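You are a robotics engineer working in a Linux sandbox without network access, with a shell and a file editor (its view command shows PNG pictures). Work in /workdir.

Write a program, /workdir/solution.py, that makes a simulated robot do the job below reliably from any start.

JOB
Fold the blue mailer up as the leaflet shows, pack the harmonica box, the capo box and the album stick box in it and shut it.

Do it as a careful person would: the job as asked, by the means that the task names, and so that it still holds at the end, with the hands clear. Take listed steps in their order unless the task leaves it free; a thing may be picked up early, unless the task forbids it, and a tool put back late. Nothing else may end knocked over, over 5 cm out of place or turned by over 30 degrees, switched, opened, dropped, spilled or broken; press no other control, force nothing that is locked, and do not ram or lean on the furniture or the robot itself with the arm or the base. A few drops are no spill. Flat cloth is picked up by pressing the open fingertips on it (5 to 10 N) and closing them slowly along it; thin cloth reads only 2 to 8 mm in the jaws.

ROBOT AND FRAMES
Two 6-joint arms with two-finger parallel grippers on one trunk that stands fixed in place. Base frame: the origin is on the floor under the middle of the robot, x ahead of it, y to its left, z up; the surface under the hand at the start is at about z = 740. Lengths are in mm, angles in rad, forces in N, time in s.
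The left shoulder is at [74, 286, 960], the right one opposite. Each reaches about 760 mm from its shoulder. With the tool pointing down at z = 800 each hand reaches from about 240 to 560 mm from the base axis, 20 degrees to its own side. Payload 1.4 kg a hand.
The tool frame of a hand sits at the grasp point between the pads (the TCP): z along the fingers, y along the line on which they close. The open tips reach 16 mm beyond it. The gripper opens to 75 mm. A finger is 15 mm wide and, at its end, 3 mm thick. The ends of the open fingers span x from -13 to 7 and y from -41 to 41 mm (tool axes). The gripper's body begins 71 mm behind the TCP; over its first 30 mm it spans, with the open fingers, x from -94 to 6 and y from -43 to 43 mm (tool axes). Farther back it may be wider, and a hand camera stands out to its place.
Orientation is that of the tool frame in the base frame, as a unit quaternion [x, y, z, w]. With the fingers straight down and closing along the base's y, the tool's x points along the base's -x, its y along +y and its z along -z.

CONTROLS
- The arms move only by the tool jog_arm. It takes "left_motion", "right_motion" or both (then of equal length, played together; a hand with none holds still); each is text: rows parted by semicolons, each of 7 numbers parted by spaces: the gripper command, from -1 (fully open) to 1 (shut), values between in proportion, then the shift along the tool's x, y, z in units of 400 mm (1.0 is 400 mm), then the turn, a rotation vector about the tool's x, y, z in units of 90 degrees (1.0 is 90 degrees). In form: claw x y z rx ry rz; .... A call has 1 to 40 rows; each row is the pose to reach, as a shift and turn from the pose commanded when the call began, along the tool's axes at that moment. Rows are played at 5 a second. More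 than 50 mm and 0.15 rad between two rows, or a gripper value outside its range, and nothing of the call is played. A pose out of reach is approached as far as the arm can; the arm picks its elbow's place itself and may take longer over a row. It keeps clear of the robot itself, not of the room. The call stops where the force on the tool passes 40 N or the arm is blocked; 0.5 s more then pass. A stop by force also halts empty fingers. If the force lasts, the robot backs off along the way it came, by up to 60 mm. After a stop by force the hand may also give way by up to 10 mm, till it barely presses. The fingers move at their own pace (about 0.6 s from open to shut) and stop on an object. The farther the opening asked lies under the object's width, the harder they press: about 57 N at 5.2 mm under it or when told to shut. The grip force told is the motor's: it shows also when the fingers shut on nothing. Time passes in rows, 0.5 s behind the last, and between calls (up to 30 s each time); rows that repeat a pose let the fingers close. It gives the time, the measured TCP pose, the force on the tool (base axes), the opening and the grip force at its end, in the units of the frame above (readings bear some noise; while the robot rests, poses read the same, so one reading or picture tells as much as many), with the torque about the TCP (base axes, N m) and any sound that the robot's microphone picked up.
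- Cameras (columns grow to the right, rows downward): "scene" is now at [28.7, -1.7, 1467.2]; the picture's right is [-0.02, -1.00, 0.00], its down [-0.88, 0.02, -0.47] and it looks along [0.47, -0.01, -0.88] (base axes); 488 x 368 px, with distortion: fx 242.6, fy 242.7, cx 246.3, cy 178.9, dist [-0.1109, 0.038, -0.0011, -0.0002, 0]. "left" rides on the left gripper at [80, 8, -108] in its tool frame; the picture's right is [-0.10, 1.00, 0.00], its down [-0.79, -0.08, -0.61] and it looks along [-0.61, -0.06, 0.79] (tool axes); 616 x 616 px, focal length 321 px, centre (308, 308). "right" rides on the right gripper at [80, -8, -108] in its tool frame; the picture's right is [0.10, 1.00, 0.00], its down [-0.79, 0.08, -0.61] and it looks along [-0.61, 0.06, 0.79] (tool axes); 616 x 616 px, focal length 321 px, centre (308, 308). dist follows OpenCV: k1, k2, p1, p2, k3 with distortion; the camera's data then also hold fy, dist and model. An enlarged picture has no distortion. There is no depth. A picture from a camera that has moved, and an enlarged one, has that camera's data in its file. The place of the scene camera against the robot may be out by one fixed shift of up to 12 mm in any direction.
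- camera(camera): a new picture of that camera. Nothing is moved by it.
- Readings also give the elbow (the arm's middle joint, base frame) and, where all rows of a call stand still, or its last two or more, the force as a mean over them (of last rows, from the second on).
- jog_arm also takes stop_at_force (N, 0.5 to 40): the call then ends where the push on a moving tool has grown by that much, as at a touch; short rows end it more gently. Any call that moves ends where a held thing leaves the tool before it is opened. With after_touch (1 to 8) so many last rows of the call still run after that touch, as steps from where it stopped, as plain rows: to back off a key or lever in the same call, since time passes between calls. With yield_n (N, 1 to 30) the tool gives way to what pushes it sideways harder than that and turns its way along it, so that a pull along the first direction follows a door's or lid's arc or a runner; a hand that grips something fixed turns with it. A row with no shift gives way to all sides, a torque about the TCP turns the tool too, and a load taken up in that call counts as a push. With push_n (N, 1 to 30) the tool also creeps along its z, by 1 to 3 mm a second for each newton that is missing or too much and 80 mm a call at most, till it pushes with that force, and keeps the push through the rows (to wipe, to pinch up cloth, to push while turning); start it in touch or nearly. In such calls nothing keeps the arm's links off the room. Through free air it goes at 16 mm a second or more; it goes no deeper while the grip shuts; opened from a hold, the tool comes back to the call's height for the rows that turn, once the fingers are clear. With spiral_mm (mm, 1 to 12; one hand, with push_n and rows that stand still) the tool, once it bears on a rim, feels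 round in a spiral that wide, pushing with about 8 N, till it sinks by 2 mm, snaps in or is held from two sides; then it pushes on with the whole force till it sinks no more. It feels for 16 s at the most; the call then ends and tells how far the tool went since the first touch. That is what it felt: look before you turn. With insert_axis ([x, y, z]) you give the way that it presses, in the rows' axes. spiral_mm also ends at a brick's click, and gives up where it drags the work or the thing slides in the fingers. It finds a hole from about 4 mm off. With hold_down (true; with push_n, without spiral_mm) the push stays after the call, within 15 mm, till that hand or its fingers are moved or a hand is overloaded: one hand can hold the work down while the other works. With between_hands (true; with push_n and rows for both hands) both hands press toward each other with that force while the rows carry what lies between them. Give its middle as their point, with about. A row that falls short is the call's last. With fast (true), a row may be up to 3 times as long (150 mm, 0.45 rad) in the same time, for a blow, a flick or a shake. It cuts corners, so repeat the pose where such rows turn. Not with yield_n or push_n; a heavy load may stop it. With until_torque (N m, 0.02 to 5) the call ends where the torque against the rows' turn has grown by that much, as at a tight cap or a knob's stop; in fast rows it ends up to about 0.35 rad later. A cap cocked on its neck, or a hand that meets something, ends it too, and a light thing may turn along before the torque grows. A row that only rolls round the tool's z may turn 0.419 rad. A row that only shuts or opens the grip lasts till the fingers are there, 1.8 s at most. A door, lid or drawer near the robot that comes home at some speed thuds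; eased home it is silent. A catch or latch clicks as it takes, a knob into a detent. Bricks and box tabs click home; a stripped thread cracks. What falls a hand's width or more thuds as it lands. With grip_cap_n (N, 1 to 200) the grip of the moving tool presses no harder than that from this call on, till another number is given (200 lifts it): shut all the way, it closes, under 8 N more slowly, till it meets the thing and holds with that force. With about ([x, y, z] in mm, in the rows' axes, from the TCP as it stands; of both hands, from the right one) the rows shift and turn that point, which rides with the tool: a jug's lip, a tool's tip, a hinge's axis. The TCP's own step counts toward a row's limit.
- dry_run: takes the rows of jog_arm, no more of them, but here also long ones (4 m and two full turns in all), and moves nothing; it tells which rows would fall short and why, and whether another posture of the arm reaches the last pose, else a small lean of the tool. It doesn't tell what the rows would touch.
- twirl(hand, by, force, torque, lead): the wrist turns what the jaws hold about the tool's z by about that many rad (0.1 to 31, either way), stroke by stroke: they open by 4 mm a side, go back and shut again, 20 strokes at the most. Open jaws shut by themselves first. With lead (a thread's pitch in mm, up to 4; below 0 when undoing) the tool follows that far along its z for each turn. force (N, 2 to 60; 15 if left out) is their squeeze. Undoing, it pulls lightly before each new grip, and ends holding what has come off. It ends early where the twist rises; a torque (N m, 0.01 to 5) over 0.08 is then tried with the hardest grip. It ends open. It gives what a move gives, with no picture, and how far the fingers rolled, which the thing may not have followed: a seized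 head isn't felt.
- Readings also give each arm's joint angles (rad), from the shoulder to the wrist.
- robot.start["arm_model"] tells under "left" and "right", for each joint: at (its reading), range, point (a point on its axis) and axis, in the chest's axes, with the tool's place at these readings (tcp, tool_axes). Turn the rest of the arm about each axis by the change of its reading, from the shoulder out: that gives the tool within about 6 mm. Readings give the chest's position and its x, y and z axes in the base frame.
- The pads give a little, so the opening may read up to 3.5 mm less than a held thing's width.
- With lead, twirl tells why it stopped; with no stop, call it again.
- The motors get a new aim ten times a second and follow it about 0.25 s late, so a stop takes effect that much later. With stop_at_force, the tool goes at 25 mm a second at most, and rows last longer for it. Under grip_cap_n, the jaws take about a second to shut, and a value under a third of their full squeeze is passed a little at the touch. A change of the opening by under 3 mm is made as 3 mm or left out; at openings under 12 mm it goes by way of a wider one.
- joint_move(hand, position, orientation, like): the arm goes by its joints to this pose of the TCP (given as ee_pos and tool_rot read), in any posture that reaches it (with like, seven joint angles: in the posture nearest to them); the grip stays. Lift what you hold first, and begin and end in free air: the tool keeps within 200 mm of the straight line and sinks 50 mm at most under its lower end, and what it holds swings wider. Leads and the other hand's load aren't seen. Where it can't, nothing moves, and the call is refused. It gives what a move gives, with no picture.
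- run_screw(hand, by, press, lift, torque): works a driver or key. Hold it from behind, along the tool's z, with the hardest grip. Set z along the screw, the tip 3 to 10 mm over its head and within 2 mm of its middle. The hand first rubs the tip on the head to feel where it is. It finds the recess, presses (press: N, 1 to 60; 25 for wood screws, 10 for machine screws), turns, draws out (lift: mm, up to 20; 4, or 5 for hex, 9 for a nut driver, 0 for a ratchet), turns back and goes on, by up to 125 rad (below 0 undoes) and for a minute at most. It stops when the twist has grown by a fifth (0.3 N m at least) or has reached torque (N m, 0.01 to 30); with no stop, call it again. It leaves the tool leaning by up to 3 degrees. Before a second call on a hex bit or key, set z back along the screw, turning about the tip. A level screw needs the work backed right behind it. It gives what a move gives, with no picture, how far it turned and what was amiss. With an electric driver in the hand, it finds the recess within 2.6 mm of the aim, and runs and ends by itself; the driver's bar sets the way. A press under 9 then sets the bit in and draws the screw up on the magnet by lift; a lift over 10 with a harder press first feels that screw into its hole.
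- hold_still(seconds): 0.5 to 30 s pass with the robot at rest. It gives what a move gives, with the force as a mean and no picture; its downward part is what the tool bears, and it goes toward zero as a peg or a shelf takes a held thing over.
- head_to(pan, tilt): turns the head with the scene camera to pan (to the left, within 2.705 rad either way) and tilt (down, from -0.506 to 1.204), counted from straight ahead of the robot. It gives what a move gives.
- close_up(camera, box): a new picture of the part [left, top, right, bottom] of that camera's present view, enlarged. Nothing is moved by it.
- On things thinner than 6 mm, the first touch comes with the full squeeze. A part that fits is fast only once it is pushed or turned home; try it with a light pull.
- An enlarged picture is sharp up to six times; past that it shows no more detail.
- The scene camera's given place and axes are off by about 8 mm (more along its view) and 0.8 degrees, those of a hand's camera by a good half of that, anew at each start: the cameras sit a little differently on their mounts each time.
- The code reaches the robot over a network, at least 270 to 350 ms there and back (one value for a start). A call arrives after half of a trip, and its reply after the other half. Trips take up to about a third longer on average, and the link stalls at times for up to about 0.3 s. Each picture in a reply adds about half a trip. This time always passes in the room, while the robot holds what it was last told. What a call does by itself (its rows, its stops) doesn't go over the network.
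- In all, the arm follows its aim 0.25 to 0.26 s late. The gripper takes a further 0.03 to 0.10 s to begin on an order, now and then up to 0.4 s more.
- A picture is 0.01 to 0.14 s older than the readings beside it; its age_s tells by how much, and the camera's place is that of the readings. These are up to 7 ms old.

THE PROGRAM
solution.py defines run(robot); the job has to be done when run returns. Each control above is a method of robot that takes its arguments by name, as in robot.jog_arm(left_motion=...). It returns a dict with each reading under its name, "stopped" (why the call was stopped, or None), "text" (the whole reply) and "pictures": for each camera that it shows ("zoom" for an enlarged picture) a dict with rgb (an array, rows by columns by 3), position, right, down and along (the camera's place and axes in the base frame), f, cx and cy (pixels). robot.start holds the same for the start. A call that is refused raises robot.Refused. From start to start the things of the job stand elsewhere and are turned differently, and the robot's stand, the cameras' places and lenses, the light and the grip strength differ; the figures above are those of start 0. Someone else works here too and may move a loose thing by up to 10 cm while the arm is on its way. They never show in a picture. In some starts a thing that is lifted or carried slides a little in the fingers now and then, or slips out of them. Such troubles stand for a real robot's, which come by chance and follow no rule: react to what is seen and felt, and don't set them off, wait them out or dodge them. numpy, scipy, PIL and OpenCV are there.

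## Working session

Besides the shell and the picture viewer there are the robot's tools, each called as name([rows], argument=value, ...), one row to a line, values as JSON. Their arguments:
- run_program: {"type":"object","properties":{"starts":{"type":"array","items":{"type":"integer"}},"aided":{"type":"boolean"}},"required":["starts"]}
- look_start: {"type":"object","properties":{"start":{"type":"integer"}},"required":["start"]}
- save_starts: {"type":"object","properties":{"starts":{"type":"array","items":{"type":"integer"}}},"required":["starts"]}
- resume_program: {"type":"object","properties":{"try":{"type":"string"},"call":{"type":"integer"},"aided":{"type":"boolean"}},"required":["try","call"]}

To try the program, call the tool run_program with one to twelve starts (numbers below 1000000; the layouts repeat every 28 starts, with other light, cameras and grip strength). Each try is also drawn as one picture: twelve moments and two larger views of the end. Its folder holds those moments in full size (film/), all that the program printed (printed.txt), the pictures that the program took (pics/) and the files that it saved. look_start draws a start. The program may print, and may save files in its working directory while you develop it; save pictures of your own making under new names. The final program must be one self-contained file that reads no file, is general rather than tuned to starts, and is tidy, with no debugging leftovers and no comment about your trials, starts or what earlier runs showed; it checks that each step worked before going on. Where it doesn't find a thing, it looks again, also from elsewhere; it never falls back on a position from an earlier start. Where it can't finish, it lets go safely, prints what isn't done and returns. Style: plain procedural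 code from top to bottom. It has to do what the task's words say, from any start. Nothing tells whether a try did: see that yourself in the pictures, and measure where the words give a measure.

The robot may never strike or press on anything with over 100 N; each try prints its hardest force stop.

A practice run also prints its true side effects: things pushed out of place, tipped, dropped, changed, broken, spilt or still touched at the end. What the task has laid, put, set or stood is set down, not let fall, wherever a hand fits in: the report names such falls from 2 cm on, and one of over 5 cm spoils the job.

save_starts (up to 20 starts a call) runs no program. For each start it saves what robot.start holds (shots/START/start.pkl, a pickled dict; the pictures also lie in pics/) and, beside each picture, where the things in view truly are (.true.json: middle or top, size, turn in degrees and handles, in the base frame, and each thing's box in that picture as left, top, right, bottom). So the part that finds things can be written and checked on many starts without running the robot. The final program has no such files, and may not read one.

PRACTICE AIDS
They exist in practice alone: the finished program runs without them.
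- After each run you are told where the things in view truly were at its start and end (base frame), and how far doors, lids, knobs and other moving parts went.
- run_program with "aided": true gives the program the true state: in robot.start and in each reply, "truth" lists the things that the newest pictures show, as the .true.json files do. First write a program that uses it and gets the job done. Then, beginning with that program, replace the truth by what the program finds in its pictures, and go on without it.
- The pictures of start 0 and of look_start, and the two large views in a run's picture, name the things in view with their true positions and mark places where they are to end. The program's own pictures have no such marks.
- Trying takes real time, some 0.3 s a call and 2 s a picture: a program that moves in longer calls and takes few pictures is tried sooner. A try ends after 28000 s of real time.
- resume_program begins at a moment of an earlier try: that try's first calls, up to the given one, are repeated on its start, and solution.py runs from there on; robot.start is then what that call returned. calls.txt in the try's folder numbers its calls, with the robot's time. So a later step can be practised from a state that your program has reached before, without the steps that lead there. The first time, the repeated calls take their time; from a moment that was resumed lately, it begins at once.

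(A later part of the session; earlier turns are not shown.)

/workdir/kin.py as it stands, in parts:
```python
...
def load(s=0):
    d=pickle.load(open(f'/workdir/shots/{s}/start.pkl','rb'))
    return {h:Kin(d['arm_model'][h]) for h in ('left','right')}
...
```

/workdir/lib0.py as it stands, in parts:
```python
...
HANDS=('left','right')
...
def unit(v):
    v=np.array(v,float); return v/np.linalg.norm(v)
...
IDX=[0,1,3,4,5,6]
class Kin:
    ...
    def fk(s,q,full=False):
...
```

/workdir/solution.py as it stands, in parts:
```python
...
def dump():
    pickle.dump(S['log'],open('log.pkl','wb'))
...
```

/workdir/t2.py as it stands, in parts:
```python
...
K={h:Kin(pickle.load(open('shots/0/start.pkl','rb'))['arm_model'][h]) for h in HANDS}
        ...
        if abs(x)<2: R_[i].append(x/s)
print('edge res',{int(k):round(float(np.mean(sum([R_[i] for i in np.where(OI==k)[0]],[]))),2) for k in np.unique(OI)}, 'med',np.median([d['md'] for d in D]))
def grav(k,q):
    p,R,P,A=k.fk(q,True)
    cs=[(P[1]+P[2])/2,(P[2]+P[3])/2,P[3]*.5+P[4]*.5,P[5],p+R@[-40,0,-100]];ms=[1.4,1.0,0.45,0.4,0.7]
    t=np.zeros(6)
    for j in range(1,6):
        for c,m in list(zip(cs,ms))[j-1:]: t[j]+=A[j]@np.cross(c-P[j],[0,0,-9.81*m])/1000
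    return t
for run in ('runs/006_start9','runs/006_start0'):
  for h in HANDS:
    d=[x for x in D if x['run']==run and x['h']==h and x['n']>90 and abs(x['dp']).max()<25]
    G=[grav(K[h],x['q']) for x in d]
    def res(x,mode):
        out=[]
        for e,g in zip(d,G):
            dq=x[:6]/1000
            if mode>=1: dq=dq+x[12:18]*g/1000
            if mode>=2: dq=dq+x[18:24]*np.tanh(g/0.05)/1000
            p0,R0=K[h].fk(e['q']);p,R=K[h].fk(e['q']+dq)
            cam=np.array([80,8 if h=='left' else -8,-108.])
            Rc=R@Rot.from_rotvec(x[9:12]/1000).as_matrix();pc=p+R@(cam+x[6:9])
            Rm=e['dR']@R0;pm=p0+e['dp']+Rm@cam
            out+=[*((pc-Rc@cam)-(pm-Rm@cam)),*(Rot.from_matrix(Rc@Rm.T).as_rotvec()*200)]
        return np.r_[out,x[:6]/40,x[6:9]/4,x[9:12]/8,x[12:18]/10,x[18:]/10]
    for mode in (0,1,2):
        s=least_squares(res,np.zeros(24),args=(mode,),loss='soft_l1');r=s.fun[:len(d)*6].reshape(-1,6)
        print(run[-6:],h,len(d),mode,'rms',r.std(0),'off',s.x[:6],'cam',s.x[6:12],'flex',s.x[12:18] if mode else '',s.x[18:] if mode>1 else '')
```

```bash
cd /workdir; python3 - <<'EOF'
s=open('t2.py').read()
a=s.index("for run in ('runs/006_start9'")
s=s[:a]+'''
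for run in ('runs/006_start9','runs/006_start0'):
  for h in HANDS:
    d=[x for x in D if x['run']==run and x['h']==h and x['n']>90 and abs(x['dp']).max()<25]
    G=[grav(K[h],x['q']) for x in d]
    L=pickle.load(open(run+'/log.pkl','rb'))
    Q=[np.array(l['read'][h+'_joint angles'])[IDX] for l in L]; sg=np.zeros(6);SG={}
    for i in range(1,len(L)):
        sg=np.clip(sg+(Q[i]-Q[i-1])/0.02,-1,1); SG[L[i]['read']['clock']]=sg
    def res(x,mode):
        out=[]
        for e,g in zip(d,G):
            q=e['q'];dq=x[:6]/1000
            if 'f' in mode: dq=dq+x[12:18]*g/1000
            if 'b' in mode: dq=dq+x[18:24]*SG[e['l']['read']['clock']]/1000
            if 's' in mode: dq=dq+x[24:30]*(q-K[h].at)/1000
            if 'q' in mode: dq=dq+x[36:42]*(q-K[h].at)**2/1000
            p0,R0=K[h].fk(q);p,R=K[h].fk(q+dq)
            if 'B' in mode:
                Rb=Rot.from_rotvec(x[33:36]/1000).as_matrix();p=Rb@(p-K[h].pt[0])+K[h].pt[0]+x[30:33];R=Rb@R
            cam=np.array([80,8 if h=='left' else -8,-108.])
            Rc=R@Rot.from_rotvec(x[9:12]/1000).as_matrix();pc=p+R@(cam+x[6:9])
            Rm=e['dR']@R0;pm=p0+e['dp']+Rm@cam
            out+=[*((pc-Rc@cam)-(pm-Rm@cam)),*(Rot.from_matrix(Rc@Rm.T).as_rotvec()*200)]
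        return np.r_[out,x[:6]/40,x[6:9]/4,x[9:12]/8,x[12:18]/10,x[18:24]/10,x[24:30]/20,x[30:33]/5,x[33:36]/20,x[36:]/20]
    for mode in ('b','s','B','sBfb'):
        s=least_squares(res,np.zeros(42),args=(mode,),loss='soft_l1',max_nfev=15);r=s.fun[:len(d)*6].reshape(-1,6);x=s.x.round()
        print(run[-6:],h,mode,'rms',r.std(0),'off',x[:6],'cam',x[6:12],*[(k,x[a:a+6].astype(int).tolist()) for k,a in (('f',12),('b',18),('s',24),('B',30),('q',36)) if k in mode])
'''
open('t2.py','w').write(s)
EOF
python3 t2.py | sed 's/  */ /g'
```

```text
edge res {0: 0.02, 2: 0.06, 3: -0.04, 4: -0.08, 8: -0.1, 10: 0.0, 11: -0.41, 14: -0.19, 17: -0.07, 18: 0.2, 20: 0.19, 24: 0.03, 25: 0.45, 26: 0.55, 29: 1.12, 30: 1.25, 31: 1.11, 32: 0.44, 33: -0.27, 34: -0.07, 38: 0.25, 41: -0.11} med 0.191092550740561
start9 left b rms [1.4 1.9 1.1 0.8 0.6 0.7] off [-14. 31. -34. 45. -5. 8.] cam [-5. -2. 4. -3. 4. 0.] ('b', [-3, -1, 0, -1, -1, 0])
start9 left s rms [1.2 1.7 1.1 0.8 0.6 0.9] off [-17. 33. -37. 44. -5. 8.] cam [-4. -2. 3. -4. 2. 0.] ('s', [-12, 0, 1, -7, 2, 0])
start9 left B rms [0.8 1. 0.6 0.7 0.6 0.9] off [ -7. 17. 0. 35. -13. 14.] cam [-4. -2. 1. -2. 3. 0.] ('B', [9, -1, -3, 5, -13, 2])
start9 left sBfb rms [0.7 1. 0.4 0.6 0.5 0.8] off [ -5. 1. -3. 40. -10. 16.] cam [-4. -2. 1. -1. 3. 0.] ('f', [0, 1, 0, 5, 2, 2]) ('b', [-1, -1, 0, -1, -1, -1]) ('s', [0, 1, -1, -4, 0, 0]) ('B', [9, -1, -5, 3, -12, 1])
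start9 right b rms [2.4 3.4 2.7 1.5 1.9 0.6] off [ -6. 48. -61. 84. 38. 1.] cam [-1. -1. -0. 3. -4. 1.] ('b', [-3, -1, 2, 1, 1, -1])
start9 right s rms [1.9 2.6 2.5 1.7 2. 0.8] off [ -1. 52. -74. 85. 38. 1.] cam [ 1. -2. 1. 3. -3. 1.] ('s', [-18, 0, 5, -13, 4, -2])
start9 right B rms [2.2 1.8 2.1 1.3 1.5 0.6] off [ 7. 24. -8. 71. 32. 15.] cam [ 3. -3. -1. -3. -8. 2.] ('B', [17, 2, -3, 2, -12, 2])
start9 right sBfb rms [2. 1.4 2. 0.9 1.3 0.5] off [ 9. 47. -19. 69. 36. 15.] cam [ 3. -3. -0. -4. -3. 2.] ('f', [0, -2, 2, 13, 2, 0]) ('b', [-2, -1, 1, 0, -1, -1]) ('s', [-4, 19, -3, 0, -11, 1]) ('B', [17, 1, -3, 8, -18, 2])
start0 left b rms [1. 0.8 0.9 0.8 0.9 0.5] off [ 6. 10. -7. 8. 24. 2.] cam [-9. 1. 6. 1. -5. -1.] ('b', [-2, -1, -1, -2, -1, -1])
start0 left s rms [1.1 0.9 0.9 0.8 0.9 0.7] off [ 3. 10. -8. 9. 24. 4.] cam [-9. 1. 6. 2. -6. -1.] ('s', [-10, 2, 2, -1, 5, -3])
start0 left B rms [1. 0.9 1. 0.7 0.9 0.6] off [ 4. 22. -3. 5. 17. 2.] cam [-9. 2. 7. 2. -6. -1.] ('B', [2, 0, 1, -1, -14, -1])
start0 left sBfb rms [0.9 0.6 0.7 0.6 0.7 0.4] off [ 5. 9. -3. 8. 20. 3.] cam [-9. 2. 7. 2. -1. -1.] ('f', [0, 1, 0, 13, 0, 0]) ('b', [-2, -1, 0, -1, -2, 0]) ('s', [1, 4, 4, 7, -1, -1]) ('B', [2, -1, 1, -1, -15, -1])
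start0 right b rms [3.1 3.8 3. 1.6 1.7 0.9] off [ 13. -25. 55. -73. -8. 38.] cam [ -3. -4. 5. -12. -5. 3.] ('b', [-1, -4, -4, 1, 2, 1])
start0 right s rms [2.3 3. 2.9 1.7 1.8 1. ] off [ 7. -30. 51. -68. -12. 38.] cam [ -3. -3. 7. -12. -5. 3.] ('s', [8, 4, -14, -1, -2, -4])
start0 right B rms [1.4 2. 2.1 1.6 1.2 0.5] off [ -1. 16. -19. -45. -21. 33.] cam [-7. -0. 8. -6. 2. 1.] ('B', [-15, -7, 1, -5, -9, 0])
start0 right sBfb rms [1.3 1.7 1.9 1.4 1.2 0.5] off [ 3. 20. -14. -48. -24. 35.] cam [-7. -1. 6. -5. 2. 1.] ('f', [0, 0, -1, 3, 6, 0]) ('b', [-1, -2, -1, -1, 1, 0]) ('s', [-7, -6, -9, 1, -4, 0]) ('B', [-15, -6, 0, -6, -9, 1])
```

```bash
cd /workdir; python3 - <<'EOF'
s=open('t2.py').read()
s=s.replace("            if 'B' in mode:","            if 'P' in mode: p=K[h].fk(q+dq+x[36:42]/1000)[0]\n            if 'T' in mode: p=p+x[30:33]\n            if 'L' in mode:\n                _,_,PP,AA=K[h].fk(q+dq,True);p=p+unit(PP[2]-PP[1])*x[33]+unit(PP[3]-PP[2])*x[34]+unit(PP[4]-PP[3])*x[35]\n            if 'B' in mode:")
s=s.replace("x[36:]/20]","x[36:]/60]").replace("x[30:33]/5","x[30:33]/15")
s=s.replace("('b','s','B','sBfb')","('P','T','TL','TPfb')").replace("('q',36)","('P',36),('T',30)").replace("print('edge res'","0 and print('edge res'")
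open('t2.py','w').write(s)
EOF
python3 t2.py | sed 's/  */ /g'
```

```text
start9 left P rms [1.3 2.1 1.4 0.6 0.6 0.9] off [-19. 18. 4. 21. -5. 3.] cam [-5. -2. 4. -4. 3. 0.] ('P', [3, 3, -25, 9, -6, 4])
start9 left T rms [1. 1.2 1.1 0.8 0.6 0.9] off [-10. 10. -1. 34. -5. 11.] cam [-4. -2. 1. -4. 2. 0.] ('T', [8, -2, -2, 0, 0, 0])
start9 left TL rms [0.8 1.2 0.8 0.9 0.6 0.9] off [-10. 12. -12. 42. -5. 12.] cam [-4. -2. 1. -3. 3. 0.] ('T', [9, -2, -8, 1, -3, -2])
start9 left TPfb rms [0.7 1. 0.8 0.5 0.6 0.8] off [-15. 2. 7. 17. -5. 8.] cam [-4. -2. 2. -4. 3. 1.] ('f', [0, 2, 0, 8, -3, 2]) ('b', [-2, 0, 0, -1, -1, 0]) ('P', [15, -15, -3, 18, 2, 21]) ('T', [11, 1, -3, 0, 0, 0])
start9 right P rms [2.3 3.3 2.8 1.4 1.6 0.6] off [ 7. 30. 2. 42. 37. 12.] cam [ 1. -2. 0. -1. -8. 1.] ('P', [-13, 10, -51, 23, 7, -20])
start9 right T rms [2.2 1.8 2.1 1.4 1.5 0.7] off [10. 13. -6. 70. 37. 14.] cam [ 3. -3. -1. -3. -10. 2.] ('T', [17, 2, -2, 0, 0, 0])
start9 right TL rms [1.9 1.5 2.1 1.4 1.5 0.6] off [ 9. 18. -19. 75. 37. 14.] cam [ 4. -3. -1. -1. -8. 2.] ('T', [18, 2, -7, 0, -1, -5])
start9 right TPfb rms [2. 1.5 2.1 1.2 1.4 0.5] off [ 5. 10. 7. 41. 41. 11.] cam [ 3. -2. -1. -3. -2. 1.] ('f', [0, 1, 1, 13, 6, 0]) ('b', [-2, -1, 0, 0, 0, -1]) ('P', [6, -12, -20, 36, -1, -16]) ('T', [18, 1, -5, 0, 0, 0])
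start0 left P rms [1. 1.2 1. 0.8 0.9 0.7] off [ 2. 6. 1. 4. 24. -1.] cam [-9. 1. 7. 0. -5. -1.] ('P', [3, 4, -7, 1, -3, -11])
start0 left T rms [1. 1. 1. 0.8 0.9 0.7] off [ 7. 8. -1. 5. 23. 3.] cam [-9. 2. 7. 3. -6. -1.] ('T', [2, 0, 1, 0, 0, 0])
start0 left TL rms [1.1 0.8 0.9 0.8 0.9 0.7] off [ 7. 12. -2. 1. 24. 4.] cam [-8. 1. 8. 2. -6. -1.] ('T', [3, 0, 0, -1, 1, -5])
start0 left TPfb rms [0.9 0.7 0.7 0.8 0.7 0.5] off [ 3. -0. -0. 4. 28. -1.] cam [-9. 1. 8. 1. -1. -0.] ('f', [0, 1, 0, 11, -1, 1]) ('b', [-2, -1, 0, -1, -1, -1]) ('P', [4, -2, -1, 8, -9, -5]) ('T', [3, 0, 0, 0, 0, 0])
start0 right P rms [2. 3.4 2.8 1.7 1.2 0.7] off [ -1. -17. -8. -26. -12. 31.] cam [-5. 0. 4. -4. 2. 1.] ('P', [17, 9, 31, -4, 5, -22])
start0 right T rms [1.4 2.2 2.4 1.7 1.2 0.7] off [ -1. 16. -22. -43. -14. 29.] cam [-6. -0. 6. -4. 1. 1.] ('T', [-15, -6, 0, 0, 0, 0])
start0 right TL rms [1.3 1.8 2.4 1.7 1.2 0.7] off [ -2. 23. -32. -41. -13. 30.] cam [-7. -0. 6. -4. 2. 1.] ('T', [-13, -2, -1, -1, -3, -3])
start0 right TPfb rms [1.4 1.8 1.9 1.5 1.2 0.6] off [ -3. -14. -25. -30. -16. 29.] cam [-7. -0. 7. -3. 3. 1.] ('f', [0, 1, 1, 0, 14, 1]) ('b', [-1, -2, -1, 0, 1, 0]) ('P', [0, 19, 0, -6, -15, -3]) ('T', [-13, -5, 2, 0, 0, 0])
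```

```bash
cd /workdir; python3 - <<'EOF'
s=open('t2.py').read()
s=s.replace("('P','T','TL','TPfb')","('Bfb',)").replace("x[6:9]/4,","x[6:9]/6,").replace("loss='soft_l1',max_nfev=15","loss='cauchy',max_nfev=40")
s+='''        print('   median abs',np.median(abs(r),0), 'outliers',[(e['f'][-13:-10],int(e['n']),np.round(x_).astype(int).tolist()) for e,x_ in zip(d,r) if abs(x_).max()>3.5])
'''
open('t2.py','w').write(s)
EOF
python3 t2.py | sed 's/  */ /g'
```

```text
start9 left Bfb rms [0.7 1.1 0.5 0.5 0.6 0.7] off [ -5. -2. -1. 42. -10. 15.] cam [-4. -2. 1. -1. 3. -0.] ('f', [0, 1, 0, 8, 1, 1]) ('b', [-1, -1, 0, -1, -1, -1]) ('B', [9, -1, -5, 3, -12, 1])
 median abs [0.3 0.9 0.2 0.3 0.4 0.5] outliers []
start9 right Bfb rms [2.1 1.5 2.2 0.9 1.4 0.5] off [ 8. 21. -9. 72. 35. 16.] cam [ 3. -3. -0. -3. -3. 1.] ('f', [0, 1, 0, 13, 20, 0]) ('b', [-2, -1, 0, 0, -1, -1]) ('B', [17, 2, -4, 10, -20, 2])
 median abs [0.4 0.4 0.2 0.4 0.2 0.2] outliers [('171', 152, [12, 8, 12, 5, -8, 0])]
start0 left Bfb rms [0.9 0.6 0.8 0.6 0.7 0.4] off [ 4. 3. 2. 11. 21. 2.] cam [-9. 2. 7. 3. 0. -0.] ('f', [0, 1, -1, 12, 1, 0]) ('b', [-2, -1, 0, -1, -2, 0]) ('B', [2, -1, -1, 0, -15, -1])
 median abs [0.4 0.3 0.5 0.3 0.3 0.3] outliers []
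start0 right Bfb rms [1.5 2. 1.9 1.5 1.2 0.5] off [ -2. 10. -26. -46. -22. 33.] cam [-7. -0. 7. -5. 2. 1.] ('f', [0, 0, 2, -1, 10, 0]) ('b', [-1, -2, -1, 0, 1, 0]) ('B', [-15, -5, 0, -5, -8, 0])
 median abs [0.4 0.5 0.3 0.2 0.2 0.3] outliers [('156', 111, [4, 4, 1, 1, 0, 0]), ('226', 100, [5, 8, 9, 7, -6, 0])]
```

```bash
cd /workdir
mkdir -p src; cat > src/a_arm.py <<'EOF'
"""Fold the blue mailer, pack the three boxes and shut it.

Lengths are in mm and angles in degrees unless a name says otherwise.  The mailer's
frame has its origin on the table under the middle of the floor panel, u to the
right along its long side, v toward its back wall and z up.
"""
import cv2
import numpy as np
from scipy.ndimage import map_coordinates
from scipy.optimize import least_squares
from scipy.spatial.transform import Rotation

TABLE = 740.0
HANDS = ("left", "right")
JOINTS = [0, 1, 3, 4, 5, 6]
OPEN = 75.0
TIP = np.array([1.0, 0.0, 16.0])
UP = np.array([0.0, 0.0, 1.0])
STATE = {}


class Trouble(Exception):
    """A step of the job could not be done."""


# ---------------------------------------------------------------- geometry

def unit(v):
    v = np.asarray(v, float)
    return v / np.linalg.norm(v)


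def spin(vector):
    """Rotation matrix of a rotation vector in radians."""
    return cv2.Rodrigues(np.asarray(vector, float))[0]


def spin_of(matrix):
    """Rotation vector of a rotation matrix."""
    return Rotation.from_matrix(matrix).as_rotvec()


def turn(axis, degrees):
    return spin(unit(axis) * np.radians(degrees))


def sin(degrees):
    return np.sin(np.radians(degrees))


def cos(degrees):
    return np.cos(np.radians(degrees))


def axes(pointing, closing):
    """Tool axes with the fingers along `pointing` and the jaws closing along `closing`."""
    z = unit(pointing)
    y = unit(np.asarray(closing, float) - z * np.dot(closing, z))
    return np.column_stack([np.cross(y, z), y, z])


# ---------------------------------------------------------------- the arms

def call(name, **arguments):
    reply = getattr(STATE["robot"], name)(**arguments)
    if "left_ee_pos" in reply:
        STATE["reading"] = reply
    return reply


def joints(hand):
    return np.array(STATE["reading"][hand + "_joint angles"])[JOINTS]


def opening(hand):
    return STATE["reading"][hand + "_opening"]


def set_up_arm(hand, start):
    model = start["arm_model"][hand]
    chest = np.array(start["chest position"])
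    axis = np.array(model["axis"])[JOINTS]
    arm = STATE[hand] = {
        "at": np.array(model["at"])[JOINTS],
        "range": np.array(model["range"])[JOINTS],
        "point": np.array(model["point"])[JOINTS] + chest,
        "axis": axis / np.linalg.norm(axis, axis=1)[:, None],
        "tcp": np.array(model["tcp"]) + chest,
        "tool": Rotation.from_matrix(np.array(model["tool_axes"]).T).as_matrix(),
        "errors": np.zeros(18),
        "play": np.array([4, 19, 11, 13, 12, 10]) / 1000,
        "bias": np.zeros(6),
        "way": np.zeros(6),
        "grip": OPEN,
        "lags": [],
    }
    arm["goal"] = joints(hand)
    arm["sent"] = joints(hand)
    arm["synced"] = False


def chain(hand, q):
    """Tool pose, joint points and joint axes as the motors' readings give them."""
    arm = STATE[hand]
    rotation, shift, points, directions = np.eye(3), np.zeros(3), [], []
    for point, axis, angle in zip(arm["point"], arm["axis"], q - arm["at"]):
        points.append(rotation @ point + shift)
        directions.append(rotation @ axis)
        step = spin(axis * angle)
        shift = shift + rotation @ (point - step @ point)
        rotation = rotation @ step
    return rotation @ arm["tcp"] + shift, rotation @ arm["tool"], np.array(points), np.array(directions)


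def true_chain(hand, q, errors=None):
    """The same with the arm's calibrated joint offsets and mounting error."""
    errors = STATE[hand]["errors"] if errors is None else errors
    p, tool, points, directions = chain(hand, q + errors[:6])
    lean, foot = spin(errors[9:12]), points[0]
    return (lean @ (p - foot) + foot + errors[6:9], lean @ tool,
            (points - foot) @ lean.T + foot + errors[6:9], directions @ lean.T)


def pose(hand):
    """Where the tool is now."""
    return true_chain(hand, joints(hand))[:2]


def aim(hand):
    """Where the tool was last asked to be."""
    return true_chain(hand, STATE[hand]["goal"])[:2]


def solve(hand, p, tool, q=None, margin=0.04):
    """Joint angles for a tool pose, and by how many mm they miss it."""
    limits = STATE[hand]["range"]
    low, high = limits[:, 0] + margin, limits[:, 1] - margin
    if q is None:
        q = np.array([0.0, 0.7, 1.2, 0.8, 1.57, 0.0])
    for _ in range(40):
        at, now, points, directions = true_chain(hand, q)
        miss = np.r_[p - at, 100 * spin_of(tool @ now.T)]
        if np.linalg.norm(miss) < 0.05:
            break
        jacobian = np.vstack([np.cross(directions, at - points).T, 100 * directions.T])
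        step = np.linalg.solve(jacobian.T @ jacobian + 20 * np.eye(6), jacobian.T @ miss)
        free = ~(((q <= low) & (step < 0)) | ((q >= high) & (step > 0)))
        if not free.all():
            jacobian = jacobian * free
            step = np.linalg.solve(jacobian.T @ jacobian + 20 * np.eye(6), jacobian.T @ miss)
        if np.abs(step).max() < 1e-4:
            break
        q = np.clip(q + step * min(1, 0.4 / np.abs(step).max()), low, high)
    return q, np.linalg.norm(miss)


def swing(hand, q):
    """Go by the joints; this also tells the robot's own aim afresh."""
    arm = STATE[hand]
    p, tool = chain(hand, q)[:2]
    call("joint_move", hand=hand, position=p.tolist(),
         orientation=Rotation.from_matrix(tool).as_quat().tolist(), like=np.insert(q, 2, 0).tolist())
    arm.update(goal=q.copy(), sent=q.copy(), way=np.zeros(6), synced=True)


def send(rows, **options):
    """Play rows of (joint angles, opening) for one hand or both; True if all were played."""
    count = len(next(iter(rows.values())))
    for first in range(0, count, 40):
        motions = {}
        for hand, part in rows.items():
            p0, tool0 = chain(hand, STATE[hand]["sent"])[:2]
            lines = []
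            for q, grip in part[first:first + 40]:
                p, tool = chain(hand, q)[:2]
                row = [1 - 2 * grip / OPEN, *(tool0.T @ (p - p0) / 400), *(spin_of(tool0.T @ tool) / (np.pi / 2))]
                lines.append(" ".join("%.5f" % x for x in row))
            motions[hand + "_motion"] = ";".join(lines)
            STATE[hand].update(sent=q, grip=grip)
        reply = call("jog_arm", **motions, **options)
        if reply["stopped"] or "out of reach" in reply["text"]:
            for hand in rows:
                STATE[hand].update(sent=joints(hand), goal=joints(hand), way=np.zeros(6), synced=False)
                swing(hand, joints(hand))
            return False
    return True


def play(paths, rest=2, **options):
    """Follow paths of (joint angles, opening), leading each joint by its friction play."""
    aims = {}
    for hand, path in paths.items():
        arm = STATE[hand]
        last, way, aims[hand] = arm["goal"], arm["way"], [(arm["sent"], arm["grip"])]
        for q, grip in path:
            way = np.clip(way + (q - last) / 0.002, -1, 1)
            led = np.clip(q + way * arm["play"] + arm["bias"], arm["range"][:, 0] + 0.01, arm["range"][:, 1] - 0.01)
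            aims[hand].append((led, grip))
            last = q
        arm.update(goal=last, way=way)
    rows = {hand: [] for hand in paths}
    for k in range(1, len(next(iter(aims.values())))):
        parts = 1
        for hand in paths:
            (p0, tool0), (p1, tool1) = (chain(hand, aims[hand][i][0])[:2] for i in (k - 1, k))
            need = max(np.linalg.norm(p1 - p0) / 46, np.linalg.norm(spin_of(tool0.T @ tool1)) / 0.14)
            parts = max(parts, int(np.ceil(need)))
        for hand in paths:
            (q0, _), (q1, grip) = aims[hand][k - 1:k + 1]
            rows[hand] += [(q0 + (q1 - q0) * (i + 1) / parts, grip) for i in range(parts)]
    return send({hand: part + part[-1:] * rest for hand, part in rows.items()}, **options)


def move(left=None, right=None, step=35.0, rest=2, **options):
    """Go in straight lines through waypoints (place, axes, opening); None keeps a value."""
    ways = {hand: way if isinstance(way, list) else [way]
            for hand, way in zip(HANDS, (left, right)) if way is not None}
    last = {hand: (*aim(hand), STATE[hand]["grip"]) for hand in ways}
    angles = {hand: STATE[hand]["goal"] for hand in ways}
    paths = {hand: [] for hand in ways}
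    for k in range(max(len(way) for way in ways.values())):
        ahead, count = {}, 1
        for hand, way in ways.items():
            given = (*way[min(k, len(way) - 1)], None, None)
            ahead[hand] = [old if new is None else new for old, new in zip(last[hand], given)]
            shift = np.linalg.norm(ahead[hand][0] - last[hand][0])
            twist = np.linalg.norm(spin_of(last[hand][1].T @ ahead[hand][1]))
            count = max(count, int(np.ceil(shift / step - 0.02)), int(np.ceil(twist / 0.115)))
        for hand in ways:
            (p0, tool0, _), (p1, tool1, grip) = last[hand], ahead[hand]
            twist = spin_of(tool0.T @ tool1)
            for share in np.arange(1, count + 1) / count:
                angles[hand], miss = solve(hand, p0 + (p1 - p0) * share, tool0 @ spin(twist * share), angles[hand])
                STATE["miss"] = max(STATE.get("miss", 0), miss)
                paths[hand].append((angles[hand], min(grip, OPEN)))
        last = ahead
    return play(paths, rest, **options)


def travel(left=None, right=None, rest=2):
    """Go by the joints to (joint angles, opening), both hands together."""
    goals = {hand: goal for hand, goal in zip(HANDS, (left, right)) if goal is not None}
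    count = 1 + int(max(np.abs(q - STATE[hand]["goal"]).max() for hand, (q, _) in goals.items()) / 0.09)
    return play({hand: [(STATE[hand]["goal"] + (q - STATE[hand]["goal"]) * (i + 1) / count, grip)
                        for i in range(count)] for hand, (q, grip) in goals.items()}, rest)


def settle(*hands, within=1.0, tries=3):
    """In free air, work off what the tools still lack of their aims."""
    for _ in range(tries):
        rows = {}
        for hand in hands:
            arm = STATE[hand]
            (p, tool), (p_aim, tool_aim) = pose(hand), aim(hand)
            if np.linalg.norm(p - p_aim) < within and np.linalg.norm(spin_of(tool.T @ tool_aim)) < 0.02 * within:
                continue
            lack = arm["goal"] - joints(hand)
            way = np.where(np.abs(lack) > 0.0012, np.sign(lack), arm["way"])
            onward = way * arm["way"] > 0.5
            led = np.where(onward, arm["sent"] + lack * (np.abs(lack) > 0.0012),
                           arm["goal"] + 0.9 * way * arm["play"] + arm["bias"])
            arm["way"] = way
            rows[hand] = [(np.clip(led, arm["range"][:, 0] + 0.01, arm["range"][:, 1] - 0.01), arm["grip"])] * 2
        if not rows:
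            return
        send(rows)


def note_lag(hand):
    """Learn the joints' friction play from where a free move has come to rest."""
    arm = STATE[hand]
    arm["lags"].append((arm["way"].copy(), arm["sent"] - joints(hand)))
    way, lag = (np.array(column) for column in zip(*arm["lags"]))
    for j in range(6):
        used = np.abs(way[:, j]) > 0.99
        rows = np.vstack([np.column_stack([way[used, j], np.ones(used.sum())]), [[0.5, 0], [0, 0.7]]])
        fit = np.linalg.lstsq(rows, np.r_[lag[used, j], 0.5 * arm["play"][j], 0], rcond=None)[0]
        arm["play"][j], arm["bias"][j] = np.clip(fit, [0, -0.012], [0.04, 0.012])


def park_angles(hand):
    return np.array([-0.65, 0.15, 1.6, 1.3, 1.57, -0.5])
EOF
cat > src/b_see.py <<'EOF'


# ---------------------------------------------------------------- cameras

CARD = 2.8
# Free edges of the flat blank's right half, as runs of (u, v) with the card on their left.
BLANK_EDGES = [
    [(11, -131.8), (100.5, -131.8)],
    [(100.5, -130), (130, -127.7), (154.4, -114), (154.4, -66)],
    [(156, -60.2), (176.6, -60.2)],
    [(176.6, -56.3), (253.3, -53), (253.3, -43)],
    [(253.3, -18), (253.3, 18)],
    [(253.3, 43), (253.3, 53), (176.6, 56.4)],
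    [(176.6, 60.3), (156, 60.3)],
    [(154.4, 66), (154.4, 114.3), (130, 128.1), (115, 129.4)],
    [(125.8, 145.2), (135.9, 154.2), (145.6, 166.6), (155, 181.6), (155, 215.7), (92.3, 238.4)],
    [(87.2, 247), (87.2, 288)],
    [(64, 310.9), (0, 310.9)],
]
CAMERA_AT = {"left": np.array([80.0, 8.0, -108.0]), "right": np.array([80.0, -8.0, -108.0])}


def view_of(picture):
    """A camera as a dict with its place, its axes as columns, and its lens."""
    view = {key: picture[key] for key in ("rgb", "f", "cx", "cy", "fy", "dist") if key in picture}
    columns = np.column_stack([picture["right"], picture["down"], picture["along"]])
    view.update(at=np.array(picture["position"], float), axes=Rotation.from_matrix(columns).as_matrix())
    return view


def project(view, points):
    x, y, depth = ((np.atleast_2d(points) - view["at"]) @ view["axes"]).T
    depth = np.maximum(depth, 1e-3)
    x, y = x / depth, y / depth
    if "dist" in view:
        k1, k2, p1, p2, k3 = view["dist"]
        r2 = x * x + y * y
        scale = 1 + k1 * r2 + k2 * r2 ** 2 + k3 * r2 ** 3
        x, y = (x * scale + 2 * p1 * x * y + p2 * (r2 + 2 * x * x),
                y * scale + p1 * (r2 + 2 * y * y) + 2 * p2 * x * y)
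    return np.column_stack([view["cx"] + view["f"] * x, view["cy"] + view.get("fy", view["f"]) * y])


def nudged(view, change):
    return dict(view, at=view["at"] + change[:3], axes=spin(change[3:]) @ view["axes"])


def scene_view(points=None):
    """A picture of the scene camera, enlarged round these points if any are given."""
    if points is None:
        picture = call("camera", camera="scene")["pictures"]["scene"]
    else:
        pixels = project(STATE["scene"], points)
        low, high = pixels.min(0) - 4, pixels.max(0) + 4
        size = STATE["scene_size"]
        half = np.clip(((high - low) / size).max(), 1 / 6, 1) * size / 2
        middle = np.clip((low + high) / 2, half, size - half)
        box = np.round(np.r_[middle - half, middle + half]).astype(int)
        picture = call("close_up", camera="scene", box=box.tolist())["pictures"]["zoom"]
    return dict(view_of(picture), at=STATE["scene"]["at"], axes=STATE["scene"]["axes"])


def hand_camera(hand, q, errors=None):
    """Place and axes of a hand's camera at these joint angles."""
    errors = STATE[hand]["errors"] if errors is None else errors
    p, tool = true_chain(hand, q, errors)[:2]
    at, looks = STATE[hand]["camera"]
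    return p + tool @ (at + errors[12:15]), tool @ spin(errors[15:18]) @ looks


def hand_view(hand):
    view = view_of(call("camera", camera=hand)["pictures"][hand])
    view["at"], view["axes"] = hand_camera(hand, joints(hand))
    view["hand"], view["joints"], view["opening"] = hand, joints(hand), opening(hand)
    return view


def blueness(rgb):
    soft = cv2.GaussianBlur(rgb.astype(np.float32), (0, 0), 0.8)
    return (soft[..., 2] - soft[..., 0]) / (soft[..., 2] + soft[..., 0] + 12), soft[..., 0]


def from_above(view, image, height, corner, size, grain):
    """An image laid out on a level plane: rows along x and columns along y from `corner`."""
    x, y = np.meshgrid(corner[0] + grain * np.arange(size[0]), corner[1] + grain * np.arange(size[1]), indexing="ij")
    pixels = project(view, np.column_stack([x.ravel(), y.ravel(), np.full(x.size, height)])) - 0.5
    pixels = pixels.reshape(*size, 2).astype(np.float32)
    return cv2.remap(image, pixels[..., 0], pixels[..., 1], cv2.INTER_LINEAR)


def place(points):
    """From the mailer's frame to the room."""
    x, y, yaw = STATE["mailer"]
    return np.asarray(points, float) @ turn(UP, yaw).T + [x, y, TABLE]


def heading(directions):
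    """Directions from the mailer's frame to the room."""
    return np.asarray(directions, float) @ turn(UP, STATE["mailer"][2]).T


def blank_outline():
    points, outward = [], []
    for run in BLANK_EDGES:
        for a, b in zip(np.array(run[:-1], float), np.array(run[1:], float)):
            along = unit(b - a)
            for distance in np.arange(2.5, np.linalg.norm(b - a) - 2.4, 4):
                u, v = a + distance * along
                points += [(u, v, CARD), (-u, v, CARD)]
                outward += [(along[1], -along[0], 0), (-along[1], -along[0], 0)]
    return np.array(points), np.array(outward)


def find_blank(view):
    """Set the mailer's pose to where the blank's shape best covers the blue; gives the share covered."""
    grain, corner, size = 4.0, np.array([-100.0, -800.0]), (300, 400)
    blue = from_above(view, (blueness(view["rgb"])[0] > 0).astype(np.float32), TABLE + CARD, corner, size, grain)
    half = np.array([point for run in BLANK_EDGES for point in run], float)
    shape = np.vstack([half, half[::-1] * [-1, 1]])
    best = (-1, None)
    for yaw in np.arange(-180, 180, 3.0):
        stamp = np.zeros((171, 171), np.float32)
        corners = (shape @ turn(UP, yaw)[:2, :2].T / grain + 85)[:, ::-1]
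        cv2.fillPoly(stamp, [np.round(corners * 16).astype(np.int32)], 1.0, shift=4)
        cover = cv2.filter2D(blue, -1, stamp / stamp.sum(), borderType=cv2.BORDER_CONSTANT)
        cell = np.unravel_index(cover.argmax(), size)
        if cover[cell] > best[0]:
            best = (cover[cell], np.r_[corner + grain * np.array(cell), yaw])
    STATE["mailer"] = best[1]
    return best[0]


def blue_edges(view, points, outward, maps, reach):
    """Near each outline point, the pixel where blue card gives way to the table."""
    pixels = project(view, points)
    along = project(view, points + 0.5 * np.cross(UP, outward)) - pixels
    normal = np.column_stack([along[:, 1], -along[:, 0]])
    normal /= np.linalg.norm(normal, axis=1)[:, None] + 1e-9
    normal *= np.sign(((project(view, points + 0.5 * outward) - pixels) * normal).sum(1))[:, None]
    steps = np.arange(-reach - 4, reach + 4.01, 0.5)
    grid = pixels[:, None] + steps[None, :, None] * normal[:, None] - 0.5
    blue, red = (map_coordinates(m, [grid[..., 1], grid[..., 0]], order=1, cval=np.nan) for m in maps)
    border = (blue[:, :-16] > 0) & (blue[:, 16:] < -0.2) & (red[:, 16:] > np.maximum(1.5 * red[:, :-16], 40))
    slope = np.nan_to_num(blue[:, 7:-9] - blue[:, 9:-7])
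    score = slope * border * (1 - 0.3 * np.abs(steps[8:-8]) / max(reach, 30))
    each, peak = np.arange(len(points)), np.clip(score.argmax(1), 1, score.shape[1] - 2)
    before, top, after = (slope[each, peak + i] for i in (-1, 0, 1))
    offset = steps[8:-8][peak] + 0.5 * np.clip(0.5 * (after - before) / np.maximum(2 * top - before - after, 1e-6), -1, 1)
    return pixels + offset[:, None] * normal, normal, score[each, peak] > 0.02


def camera_on_blank(view, reaches):
    """The camera's pose from the flat blank's outline, with the fit's weight matrix; None if it fails."""
    points, outward = blank_outline()
    points, outward, maps = place(points), heading(outward), blueness(view["rgb"])
    for reach in reaches:
        found, normal, good = blue_edges(view, points, outward, maps, reach)
        if good.sum() < 50:
            return None

        def gaps(change):
            return ((project(nudged(view, change), points[good]) - found[good]) * normal[good]).sum(1)

        change = np.zeros(6)
        for k in range(6):
            gap = gaps(change)
            slopes = np.column_stack([(gaps(change + d) - gap) / d.sum() for d in np.diag([0.1] * 3 + [1e-4] * 3)])
            weight = 1 / (1 + (gap / max(0.7, reach / (3 + 2 * k))) ** 2)
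            firmness = slopes.T @ (slopes * weight[:, None])
            change -= np.linalg.solve(firmness + reach * np.diag([0.01] * 3 + [10] * 3), slopes.T @ (weight * gap))
        gap = gaps(change)
        view = nudged(view, change)
    if (np.abs(gap) < 1.2).sum() < max(60, 0.75 * len(gap)):
        return None
    return dict(view, firmness=firmness)


def fit_arm(hand, sights):
    """Joint offsets, mounting error and camera error that explain the camera poses seen."""
    spread = np.r_[[0.02, 0.025, 0.025, 0.06, 0.04, 0.03], [15, 12, 6], [0.008, 0.008, 0.015], [6] * 3, [0.007] * 3]
    usual = np.r_[np.zeros(10), -0.012, np.zeros(7)]
    floor = np.diag([0.4] * 3 + [0.002] * 3) ** 2
    whiten = [np.linalg.inv(np.linalg.cholesky(2 * np.linalg.inv(s["firmness"]) + floor)) for s in sights]

    def misfit(scaled):
        errors, rows = usual + scaled * spread, [scaled]
        for sight, weight in zip(sights, whiten):
            at, looks = hand_camera(hand, sight["joints"], errors)
            rows.append(weight @ np.r_[at - sight["at"], spin_of(looks @ sight["axes"].T)])
        return np.concatenate(rows)

    fit = least_squares(misfit, (STATE[hand]["errors"] - usual) / spread, loss="soft_l1", f_scale=2.0, max_nfev=30)
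    STATE[hand]["errors"] = usual + fit.x * spread
    return np.abs(fit.fun[18:]).reshape(-1, 6).max(1)


def calibrate_arm(hand):
    """Look at the flat blank from several sides and fit the arm's errors to the pictures."""
    side = 1 if hand == "right" else -1
    foot = STATE[hand]["point"][0]
    sights = []
    # tip place in the mailer's frame, lean outward and inward from the shoulder, roll
    for u, v, z, out, inward, roll in (
            (60, 40, 190, 0, 0, 0), (150, 40, 110, 10, 30, -60), (20, -10, 100, 35, 10, 0), (-30, 60, 120, 15, -25, 60),
            (60, 150, 110, 5, 0, -75), (130, 10, 90, -15, 35, 10), (40, 40, 130, 30, 20, 70), (80, 60, 90, 10, -20, -20),
            (100, 0, 160, 10, 0, 30), (0, 100, 160, 25, 10, -30), (120, 100, 150, 20, 0, 0)):
        p = place([side * u, v, z])
        p[0] = max(p[0], 290)
        ahead = unit((p - foot) * [1, 1, 0])
        across = np.cross(UP, ahead)
        for extra in (0, 10, 20, 30, 40):
            tool = (turn(across, -out - extra) @ turn(ahead, side * inward) @ axes(-UP, across) @ turn(UP, side * roll))
            q, miss = solve(hand, p, tool, margin=0.15)
            if miss < 1:
                break
        if miss > 1 or not travel(**{hand: (q, 0.0)}, rest=4):
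            continue
        note_lag(hand)
        sight = camera_on_blank(hand_view(hand), (45, 45, 25, 12, 6, 3, 3) if len(sights) < 3 else (25, 12, 6, 3, 3))
        if sight is not None:
            sights.append(sight)
            misfits = fit_arm(hand, sights)
        if len(sights) >= 8:
            break
    return len(sights) >= 5 and np.median(misfits) < 2.5 and (misfits > 5).sum() <= 1


def calibrate_scene():
    """Find the blank and set the scene camera's pose by its outline."""
    STATE["scene"] = view_of(call("camera", camera="scene")["pictures"]["scene"])
    STATE["scene_size"] = np.array(STATE["scene"]["rgb"].shape[1::-1], float)
    if find_blank(STATE["scene"]) < 0.6:
        return False
    outline = place(blank_outline()[0])
    view = camera_on_blank(scene_view(outline + 0.08 * (outline - outline.mean(0))), (14, 8, 4, 3, 3))
    if view is None:
        return False
    STATE["scene"].update(at=view["at"], axes=view["axes"])
    return True


def begin(robot):
    STATE.clear()
    STATE.update(robot=robot, reading=robot.start)
    for hand in HANDS:
        set_up_arm(hand, robot.start)
        view = view_of(robot.start["pictures"][hand])
        p, tool = pose(hand)
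        STATE[hand]["camera"] = (CAMERA_AT[hand], tool.T @ view["axes"])
        swing(hand, park_angles(hand))


def survey():
    """Find the blank and calibrate the cameras and arms on it."""
    for _ in range(3):
        if not calibrate_scene():
            continue
        for hand in HANDS[::-1]:
            good = calibrate_arm(hand)
            move(**{hand: (aim(hand)[0] + 60 * UP,)}, rest=0)
            travel(**{hand: (park_angles(hand), 0.0)})
            if not good:
                break
        else:
            return
    raise Trouble("the flat mailer was not found")
EOF
cat > dbg.py <<'EOF'


# ======== practice only
import pickle, base64, zlib, traceback, time
np.set_printoptions(precision=1, suppress=True, linewidth=220)
DBG = {'n': 0, 'out': [], 'truth': {}, 'log': [], 'views': []}
_call = call
def say(*a):
    DBG['out'].append(f"[{DBG['n']}] " + ' '.join(('%.1f' % x if isinstance(x, (float, np.floating)) else str(x)) for x in a))
def call(name, **kw):
    r = _call(name, **kw); DBG['n'] += 1
    if r.get('truth'): DBG['truth'] = {t['name']: t for t in r['truth']}
    for l in r['text'].split('\n'):
        if not l.startswith(('left_', 'right_', 'chest', 'head', 'clock', 'taken', 'left joints', 'right joints')) and name not in ('close_up', 'camera'): say('  >>', l[:200])
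    if r.get('stopped'): say('  >> STOP', r['stopped'])
    DBG['log'].append((DBG['n'], name, {h: (joints(h), STATE[h]['sent'], STATE[h]['goal'], opening(h)) for h in HANDS if h in STATE}, r.get('truth'), STATE.get('mailer')))
    return r
_scene_view, _hand_view = scene_view, hand_view
def keep(v):
    ok, b = cv2.imencode('.png', v['rgb'])
    DBG['views'].append(dict({k: x for k, x in v.items() if k != 'rgb'}, png=b, n=DBG['n'], truth=dict(DBG['truth']), mailer=np.array(STATE.get('mailer', 0)), folds=dict(STATE.get('folds', {})), arms={h: (true_chain(h, joints(h)), opening(h)) for h in HANDS}))
    return v
def scene_view(points=None): return keep(_scene_view(points))
def hand_view(hand): return keep(_hand_view(hand))
def local(p):
    x, y, yaw = STATE['mailer']; return (np.asarray(p, float) - [x, y, TABLE]) @ turn(UP, yaw)
def true_mailer():
    T = DBG['truth']
    if 'blue mailer' not in T: return None
    b = T['blue mailer']; m = np.array([b['centre'][0], b['centre'][1], b['yaw']])
    if 'true0' not in STATE: STATE['true0'] = (m, np.array(STATE['mailer']))
    t0, m0 = STATE['true0']
    d = turn(UP, m0[2] - t0[2])[:2, :2] @ (m[:2] - t0[:2])
    return np.r_[m0[:2] + d, m0[2] + m[2] - t0[2]]
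def ang(only=None):
    T = DBG['truth']; s = ' '.join(f"{k}={t['now']:.0f}" for k, t in sorted((''.join(w[0] for w in n[12:].split()), t) for n, t in T.items() if 'now' in t) if abs(t['now']) > 0.5 and (only is None or k in only))
    m = true_mailer()
    if m is not None:
        b = T['blue mailer']; d = np.r_[local([m[0], m[1], 0])[:2], m[2] - STATE['mailer'][2]]
        if np.abs(d).max() > 1.4 or b['tilt']: s += f" | off {d.round().astype(int)} tilt {b['tilt']} z{b['centre'][2]:.0f}"
    return s
def tip(h):
    p, R = pose(h); return local(p + R @ TIP)
def rp(h, *tag):
    p, R = pose(h); pa, Ra = aim(h); r = STATE['reading']
    F = np.array(r.get(h + '_mean force', r[h + '_ft_force'])) @ turn(UP, STATE['mailer'][2])
    m = STATE.pop('miss', 0)
    say(*tag, h[0], 'tip', tip(h), 'err', local(p + R @ TIP) - local(pa + Ra @ TIP), 'F', F.round().astype(int), f"op {opening(h):.0f}", ('MISS %.0f' % m) if m > 1 else '', '|', ang())
def mark(name):
    st = {k: v for k, v in STATE.items() if k not in ('robot', 'reading')}
    st['scene'] = {k: v for k, v in st['scene'].items() if k != 'rgb'}
    pickle.dump((DBG['n'], st), open(f'mark_{name}.pkl', 'wb')); say('MARK', name)
def snap(u=0, v=0, z=30, r=130):
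    return scene_view(place([[u + a * r, v + b * r * .7, z] for a in (-1, 1) for b in (-1, 1)]))
def run(robot):
    try:
        if RESUME:
            DBG['n'], st = pickle.loads(zlib.decompress(base64.b64decode(RESUME)))
            STATE.clear(); STATE.update(st); STATE.update(robot=robot, reading=robot.start)
            if 'left_ee_pos' not in robot.start or robot.start.get('truth') is None: pass
            if 'left_ee_pos' not in robot.start: call('hold_still', seconds=0.5)
        else:
            begin(robot)
        experiment()
    except BaseException:
        say(traceback.format_exc()); print(traceback.format_exc()[-600:])
    finally:
        open('out.txt', 'w').write('\n'.join(DBG['out']) + '\n')
        pickle.dump((DBG['log'], DBG['views']), open('log.pkl', 'wb'))
EOF
cat > build.py <<'EOF'
import sys,glob,pickle,zlib,base64
src=''.join(open(f).read() for f in sorted(glob.glob('/workdir/src/*.py')))
if len(sys.argv)>1 and sys.argv[1]!='final':
    res='None'
    if len(sys.argv)>2:
        d=glob.glob(f'/workdir/runs/{sys.argv[2]}*')[0]
        b=open(f'{d}/mark_{sys.argv[3]}.pkl','rb').read()
        res=repr(base64.b64encode(zlib.compress(b)).decode()); print('try',d.split('/')[-1],'call',pickle.loads(b)[0])
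    src+=open('/workdir/dbg.py').read()+f'RESUME={res}\n'+open(sys.argv[1]).read()
open('/workdir/solution.py','w').write(src)
compile(src,'solution.py','exec')
EOF
cat > e4.py <<'EOF'
def experiment():
    survey(); true_mailer()
    say(STATE['mailer'], STATE['true0'][0], STATE['scene']['at'])
    for h in HANDS: say(h, STATE[h]['errors']*np.r_[[1000]*6,1,1,1,[1000]*3,1,1,1,[1000]*3], STATE[h]['play']*1000, STATE[h]['bias']*1000)
    call('hold_still',seconds=0.5)
    mark('cal')
    def T(u,v,z,zd,yd,g=0):
        R=axes(heading(zd),heading(yd)); return (place([u,v,z])-R@TIP,R,g)
    zr=[-sin(35),0,-cos(35)]; zl=[0.4,0,-1]
    travel(left=(solve('left',*T(0,0,100,zl,[-1,0,0])[:2])[0],0),right=(solve('right',*T(265,0,100,zr,[-1,0,0])[:2])[0],0))
    for z in (20,6,3,0,-3,-12):
        move(left=T(0,0,z,zl,[-1,0,0])); rp('left',z)
        if z>5: settle('left'); rp('left','settled')
    for z in (20,6,3,0,-3):
        move(right=T(262,0,z,zr,[-1,0,0])); rp('right',z)
        if z>5: settle('right'); rp('right','settled')
    snap(230,0,0,60)
    for u in (257,252,247,242):
        move(right=T(u,0,0,zr,[-1,0,0]),step=5); rp('right',u)
    snap(230,0,0,60)
    for u,z in ((242,5),(241,10),(238,18),(232,25),(215,30),(200,35),(180,35),(160,40),(140,50),(120,55),(100,60),(80,55),(150,55)):
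        move(right=T(u,0,z,zr,[-1,0,0]),step=5); rp('right',(u,z))
        if u in(232,200,140,80,150): snap(170,0,30,110)
    call('hold_still',seconds=5); rp('right')
EOF
python3 build.py e4.py
```

```text
(no output)
```

run_program(starts=[0], aided=true)

```text
start 0: the program ran to its end; ended at 177 s after 87 calls; force stops 0; side effects: band mailer is still touched; picture: runs/007_start0/film.png
truly, at the start (base frame, mm): blue mailer middle [405.0, 129.0, 741.0], turned -77.0 degrees; harmonica box middle [435.0, -346.0, 756.0], turned 162.0 degrees; blue mailer inside top [409.0, 130.0, 743.0], turned -77.0 degrees; capo box middle [457.0, -277.0, 756.0], turned 162.0 degrees; album stick box middle [479.0, -209.0, 756.0], turned 162.0 degrees; blue mailer front wall middle [312.0, 107.0, 741.0], turned to 0.0 degrees (shut 90.0, open 0.0); blue mailer right front ear middle [342.0, -15.0, 741.0], turned to -0.0 degrees (shut 90.0, open 0.0); order board middle [457.0, -277.0, 744.0], turned 162.0 degrees; blue mailer right inner wall middle [455.0, -84.0, 741.0], turned to 0.0 degrees (shut 90.0, open 0.0); blue mailer right wall top middle [446.0, -46.0, 741.0], turned to 0.0 degrees (shut 90.0, open 0.0); blue mailer left front ear middle [284.0, 231.0, 741.0], turned to -0.0 degrees (shut 90.0, open 0.0); blue mailer right outer wall middle [437.0, -7.0, 741.0], turned to -0.0 degrees (shut 90.0, open 0.0); blue mailer left outer wall middle [373.0, 265.0, 741.0], turned to -0.0 degrees (shut 90.0, open 0.0); blue mailer back wall middle [498.0, 151.0, 741.0], turned to -0.0 degrees (shut 90.0, open 0.0); blue mailer right back ear middle [525.0, 28.0, 741.0], turned to 0.0 degrees (shut 90.0, open 0.0); blue mailer left wall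 top middle [364.0, 304.0, 741.0], turned to 0.0 degrees (shut 90.0, open 0.0)
truly, at the end (base frame, mm): blue mailer middle [405.0, 129.0, 741.0], turned -77.0 degrees; harmonica box middle [435.0, -346.0, 756.0], turned 162.0 degrees; blue mailer inside top [409.0, 130.0, 743.0], turned -77.0 degrees; capo box middle [457.0, -277.0, 756.0], turned 162.0 degrees; album stick box middle [479.0, -209.0, 756.0], turned 162.0 degrees; blue mailer right outer wall middle [437.0, -7.0, 741.0], turned to 0.0 degrees (shut 90.0, open 0.0); blue mailer right wall top middle [446.0, -46.0, 742.0], turned to 0.0 degrees (shut 90.0, open 0.0); blue mailer right inner wall middle [455.0, -84.0, 742.0], turned to -0.0 degrees (shut 90.0, open 0.0); blue mailer back wall middle [498.0, 151.0, 741.0], turned to 0.0 degrees (shut 90.0, open 0.0); blue mailer front wall middle [312.0, 107.0, 741.0], turned to 0.0 degrees (shut 90.0, open 0.0); blue mailer right back ear middle [525.0, 27.0, 741.0], turned to 0.0 degrees (shut 90.0, open 0.0); blue mailer right front ear middle [342.0, -16.0, 741.0], turned to 0.0 degrees (shut 90.0, open 0.0); blue mailer left outer wall middle [373.0, 265.0, 741.0], turned to 0.0 degrees (shut 90.0, open 0.0); blue mailer left back ear middle [468.0, 274.0, 741.0], turned to 0.0 degrees (shut 90.0, open 0.0); blue mailer left front ear middle [284.0, 230.0, 741.0], turned to 0.0 degrees (shut 90.0, open 0.0); blue mailer left wall top middle [364.0, 304.0, 741.0], turned to -0.0 degrees (shut 90.0, open 0.0)
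truly, parts that move: blue mailer front wall turns from 90 (shut) to 0 (open) degrees: 0 at the start, 0 to 0 on the way, 0 at the end; blue mailer right front ear turns from 90 (shut) to 0 (open) degrees: -0 at the start, -0 to -0 on the way, 0 at the end; blue mailer right inner wall turns from 90 (shut) to 0 (open) degrees: 0 at the start, 0 to 0 on the way, -0 at the end; blue mailer right wall top turns from 90 (shut) to 0 (open) degrees: 0 at the start, 0 to 0 on the way, 0 at the end; blue mailer left front ear turns from 90 (shut) to 0 (open) degrees: -0 at the start, -0 to -0 on the way, 0 at the end; blue mailer right outer wall turns from 90 (shut) to 0 (open) degrees: -0 at the start, -0 to -0 on the way, 0 at the end; blue mailer left outer wall turns from 90 (shut) to 0 (open) degrees: -0 at the start, -0 to -0 on the way, 0 at the end; blue mailer back wall turns from 90 (shut) to 0 (open) degrees: -0 at the start, -0 to -0 on the way, 0 at the end
```

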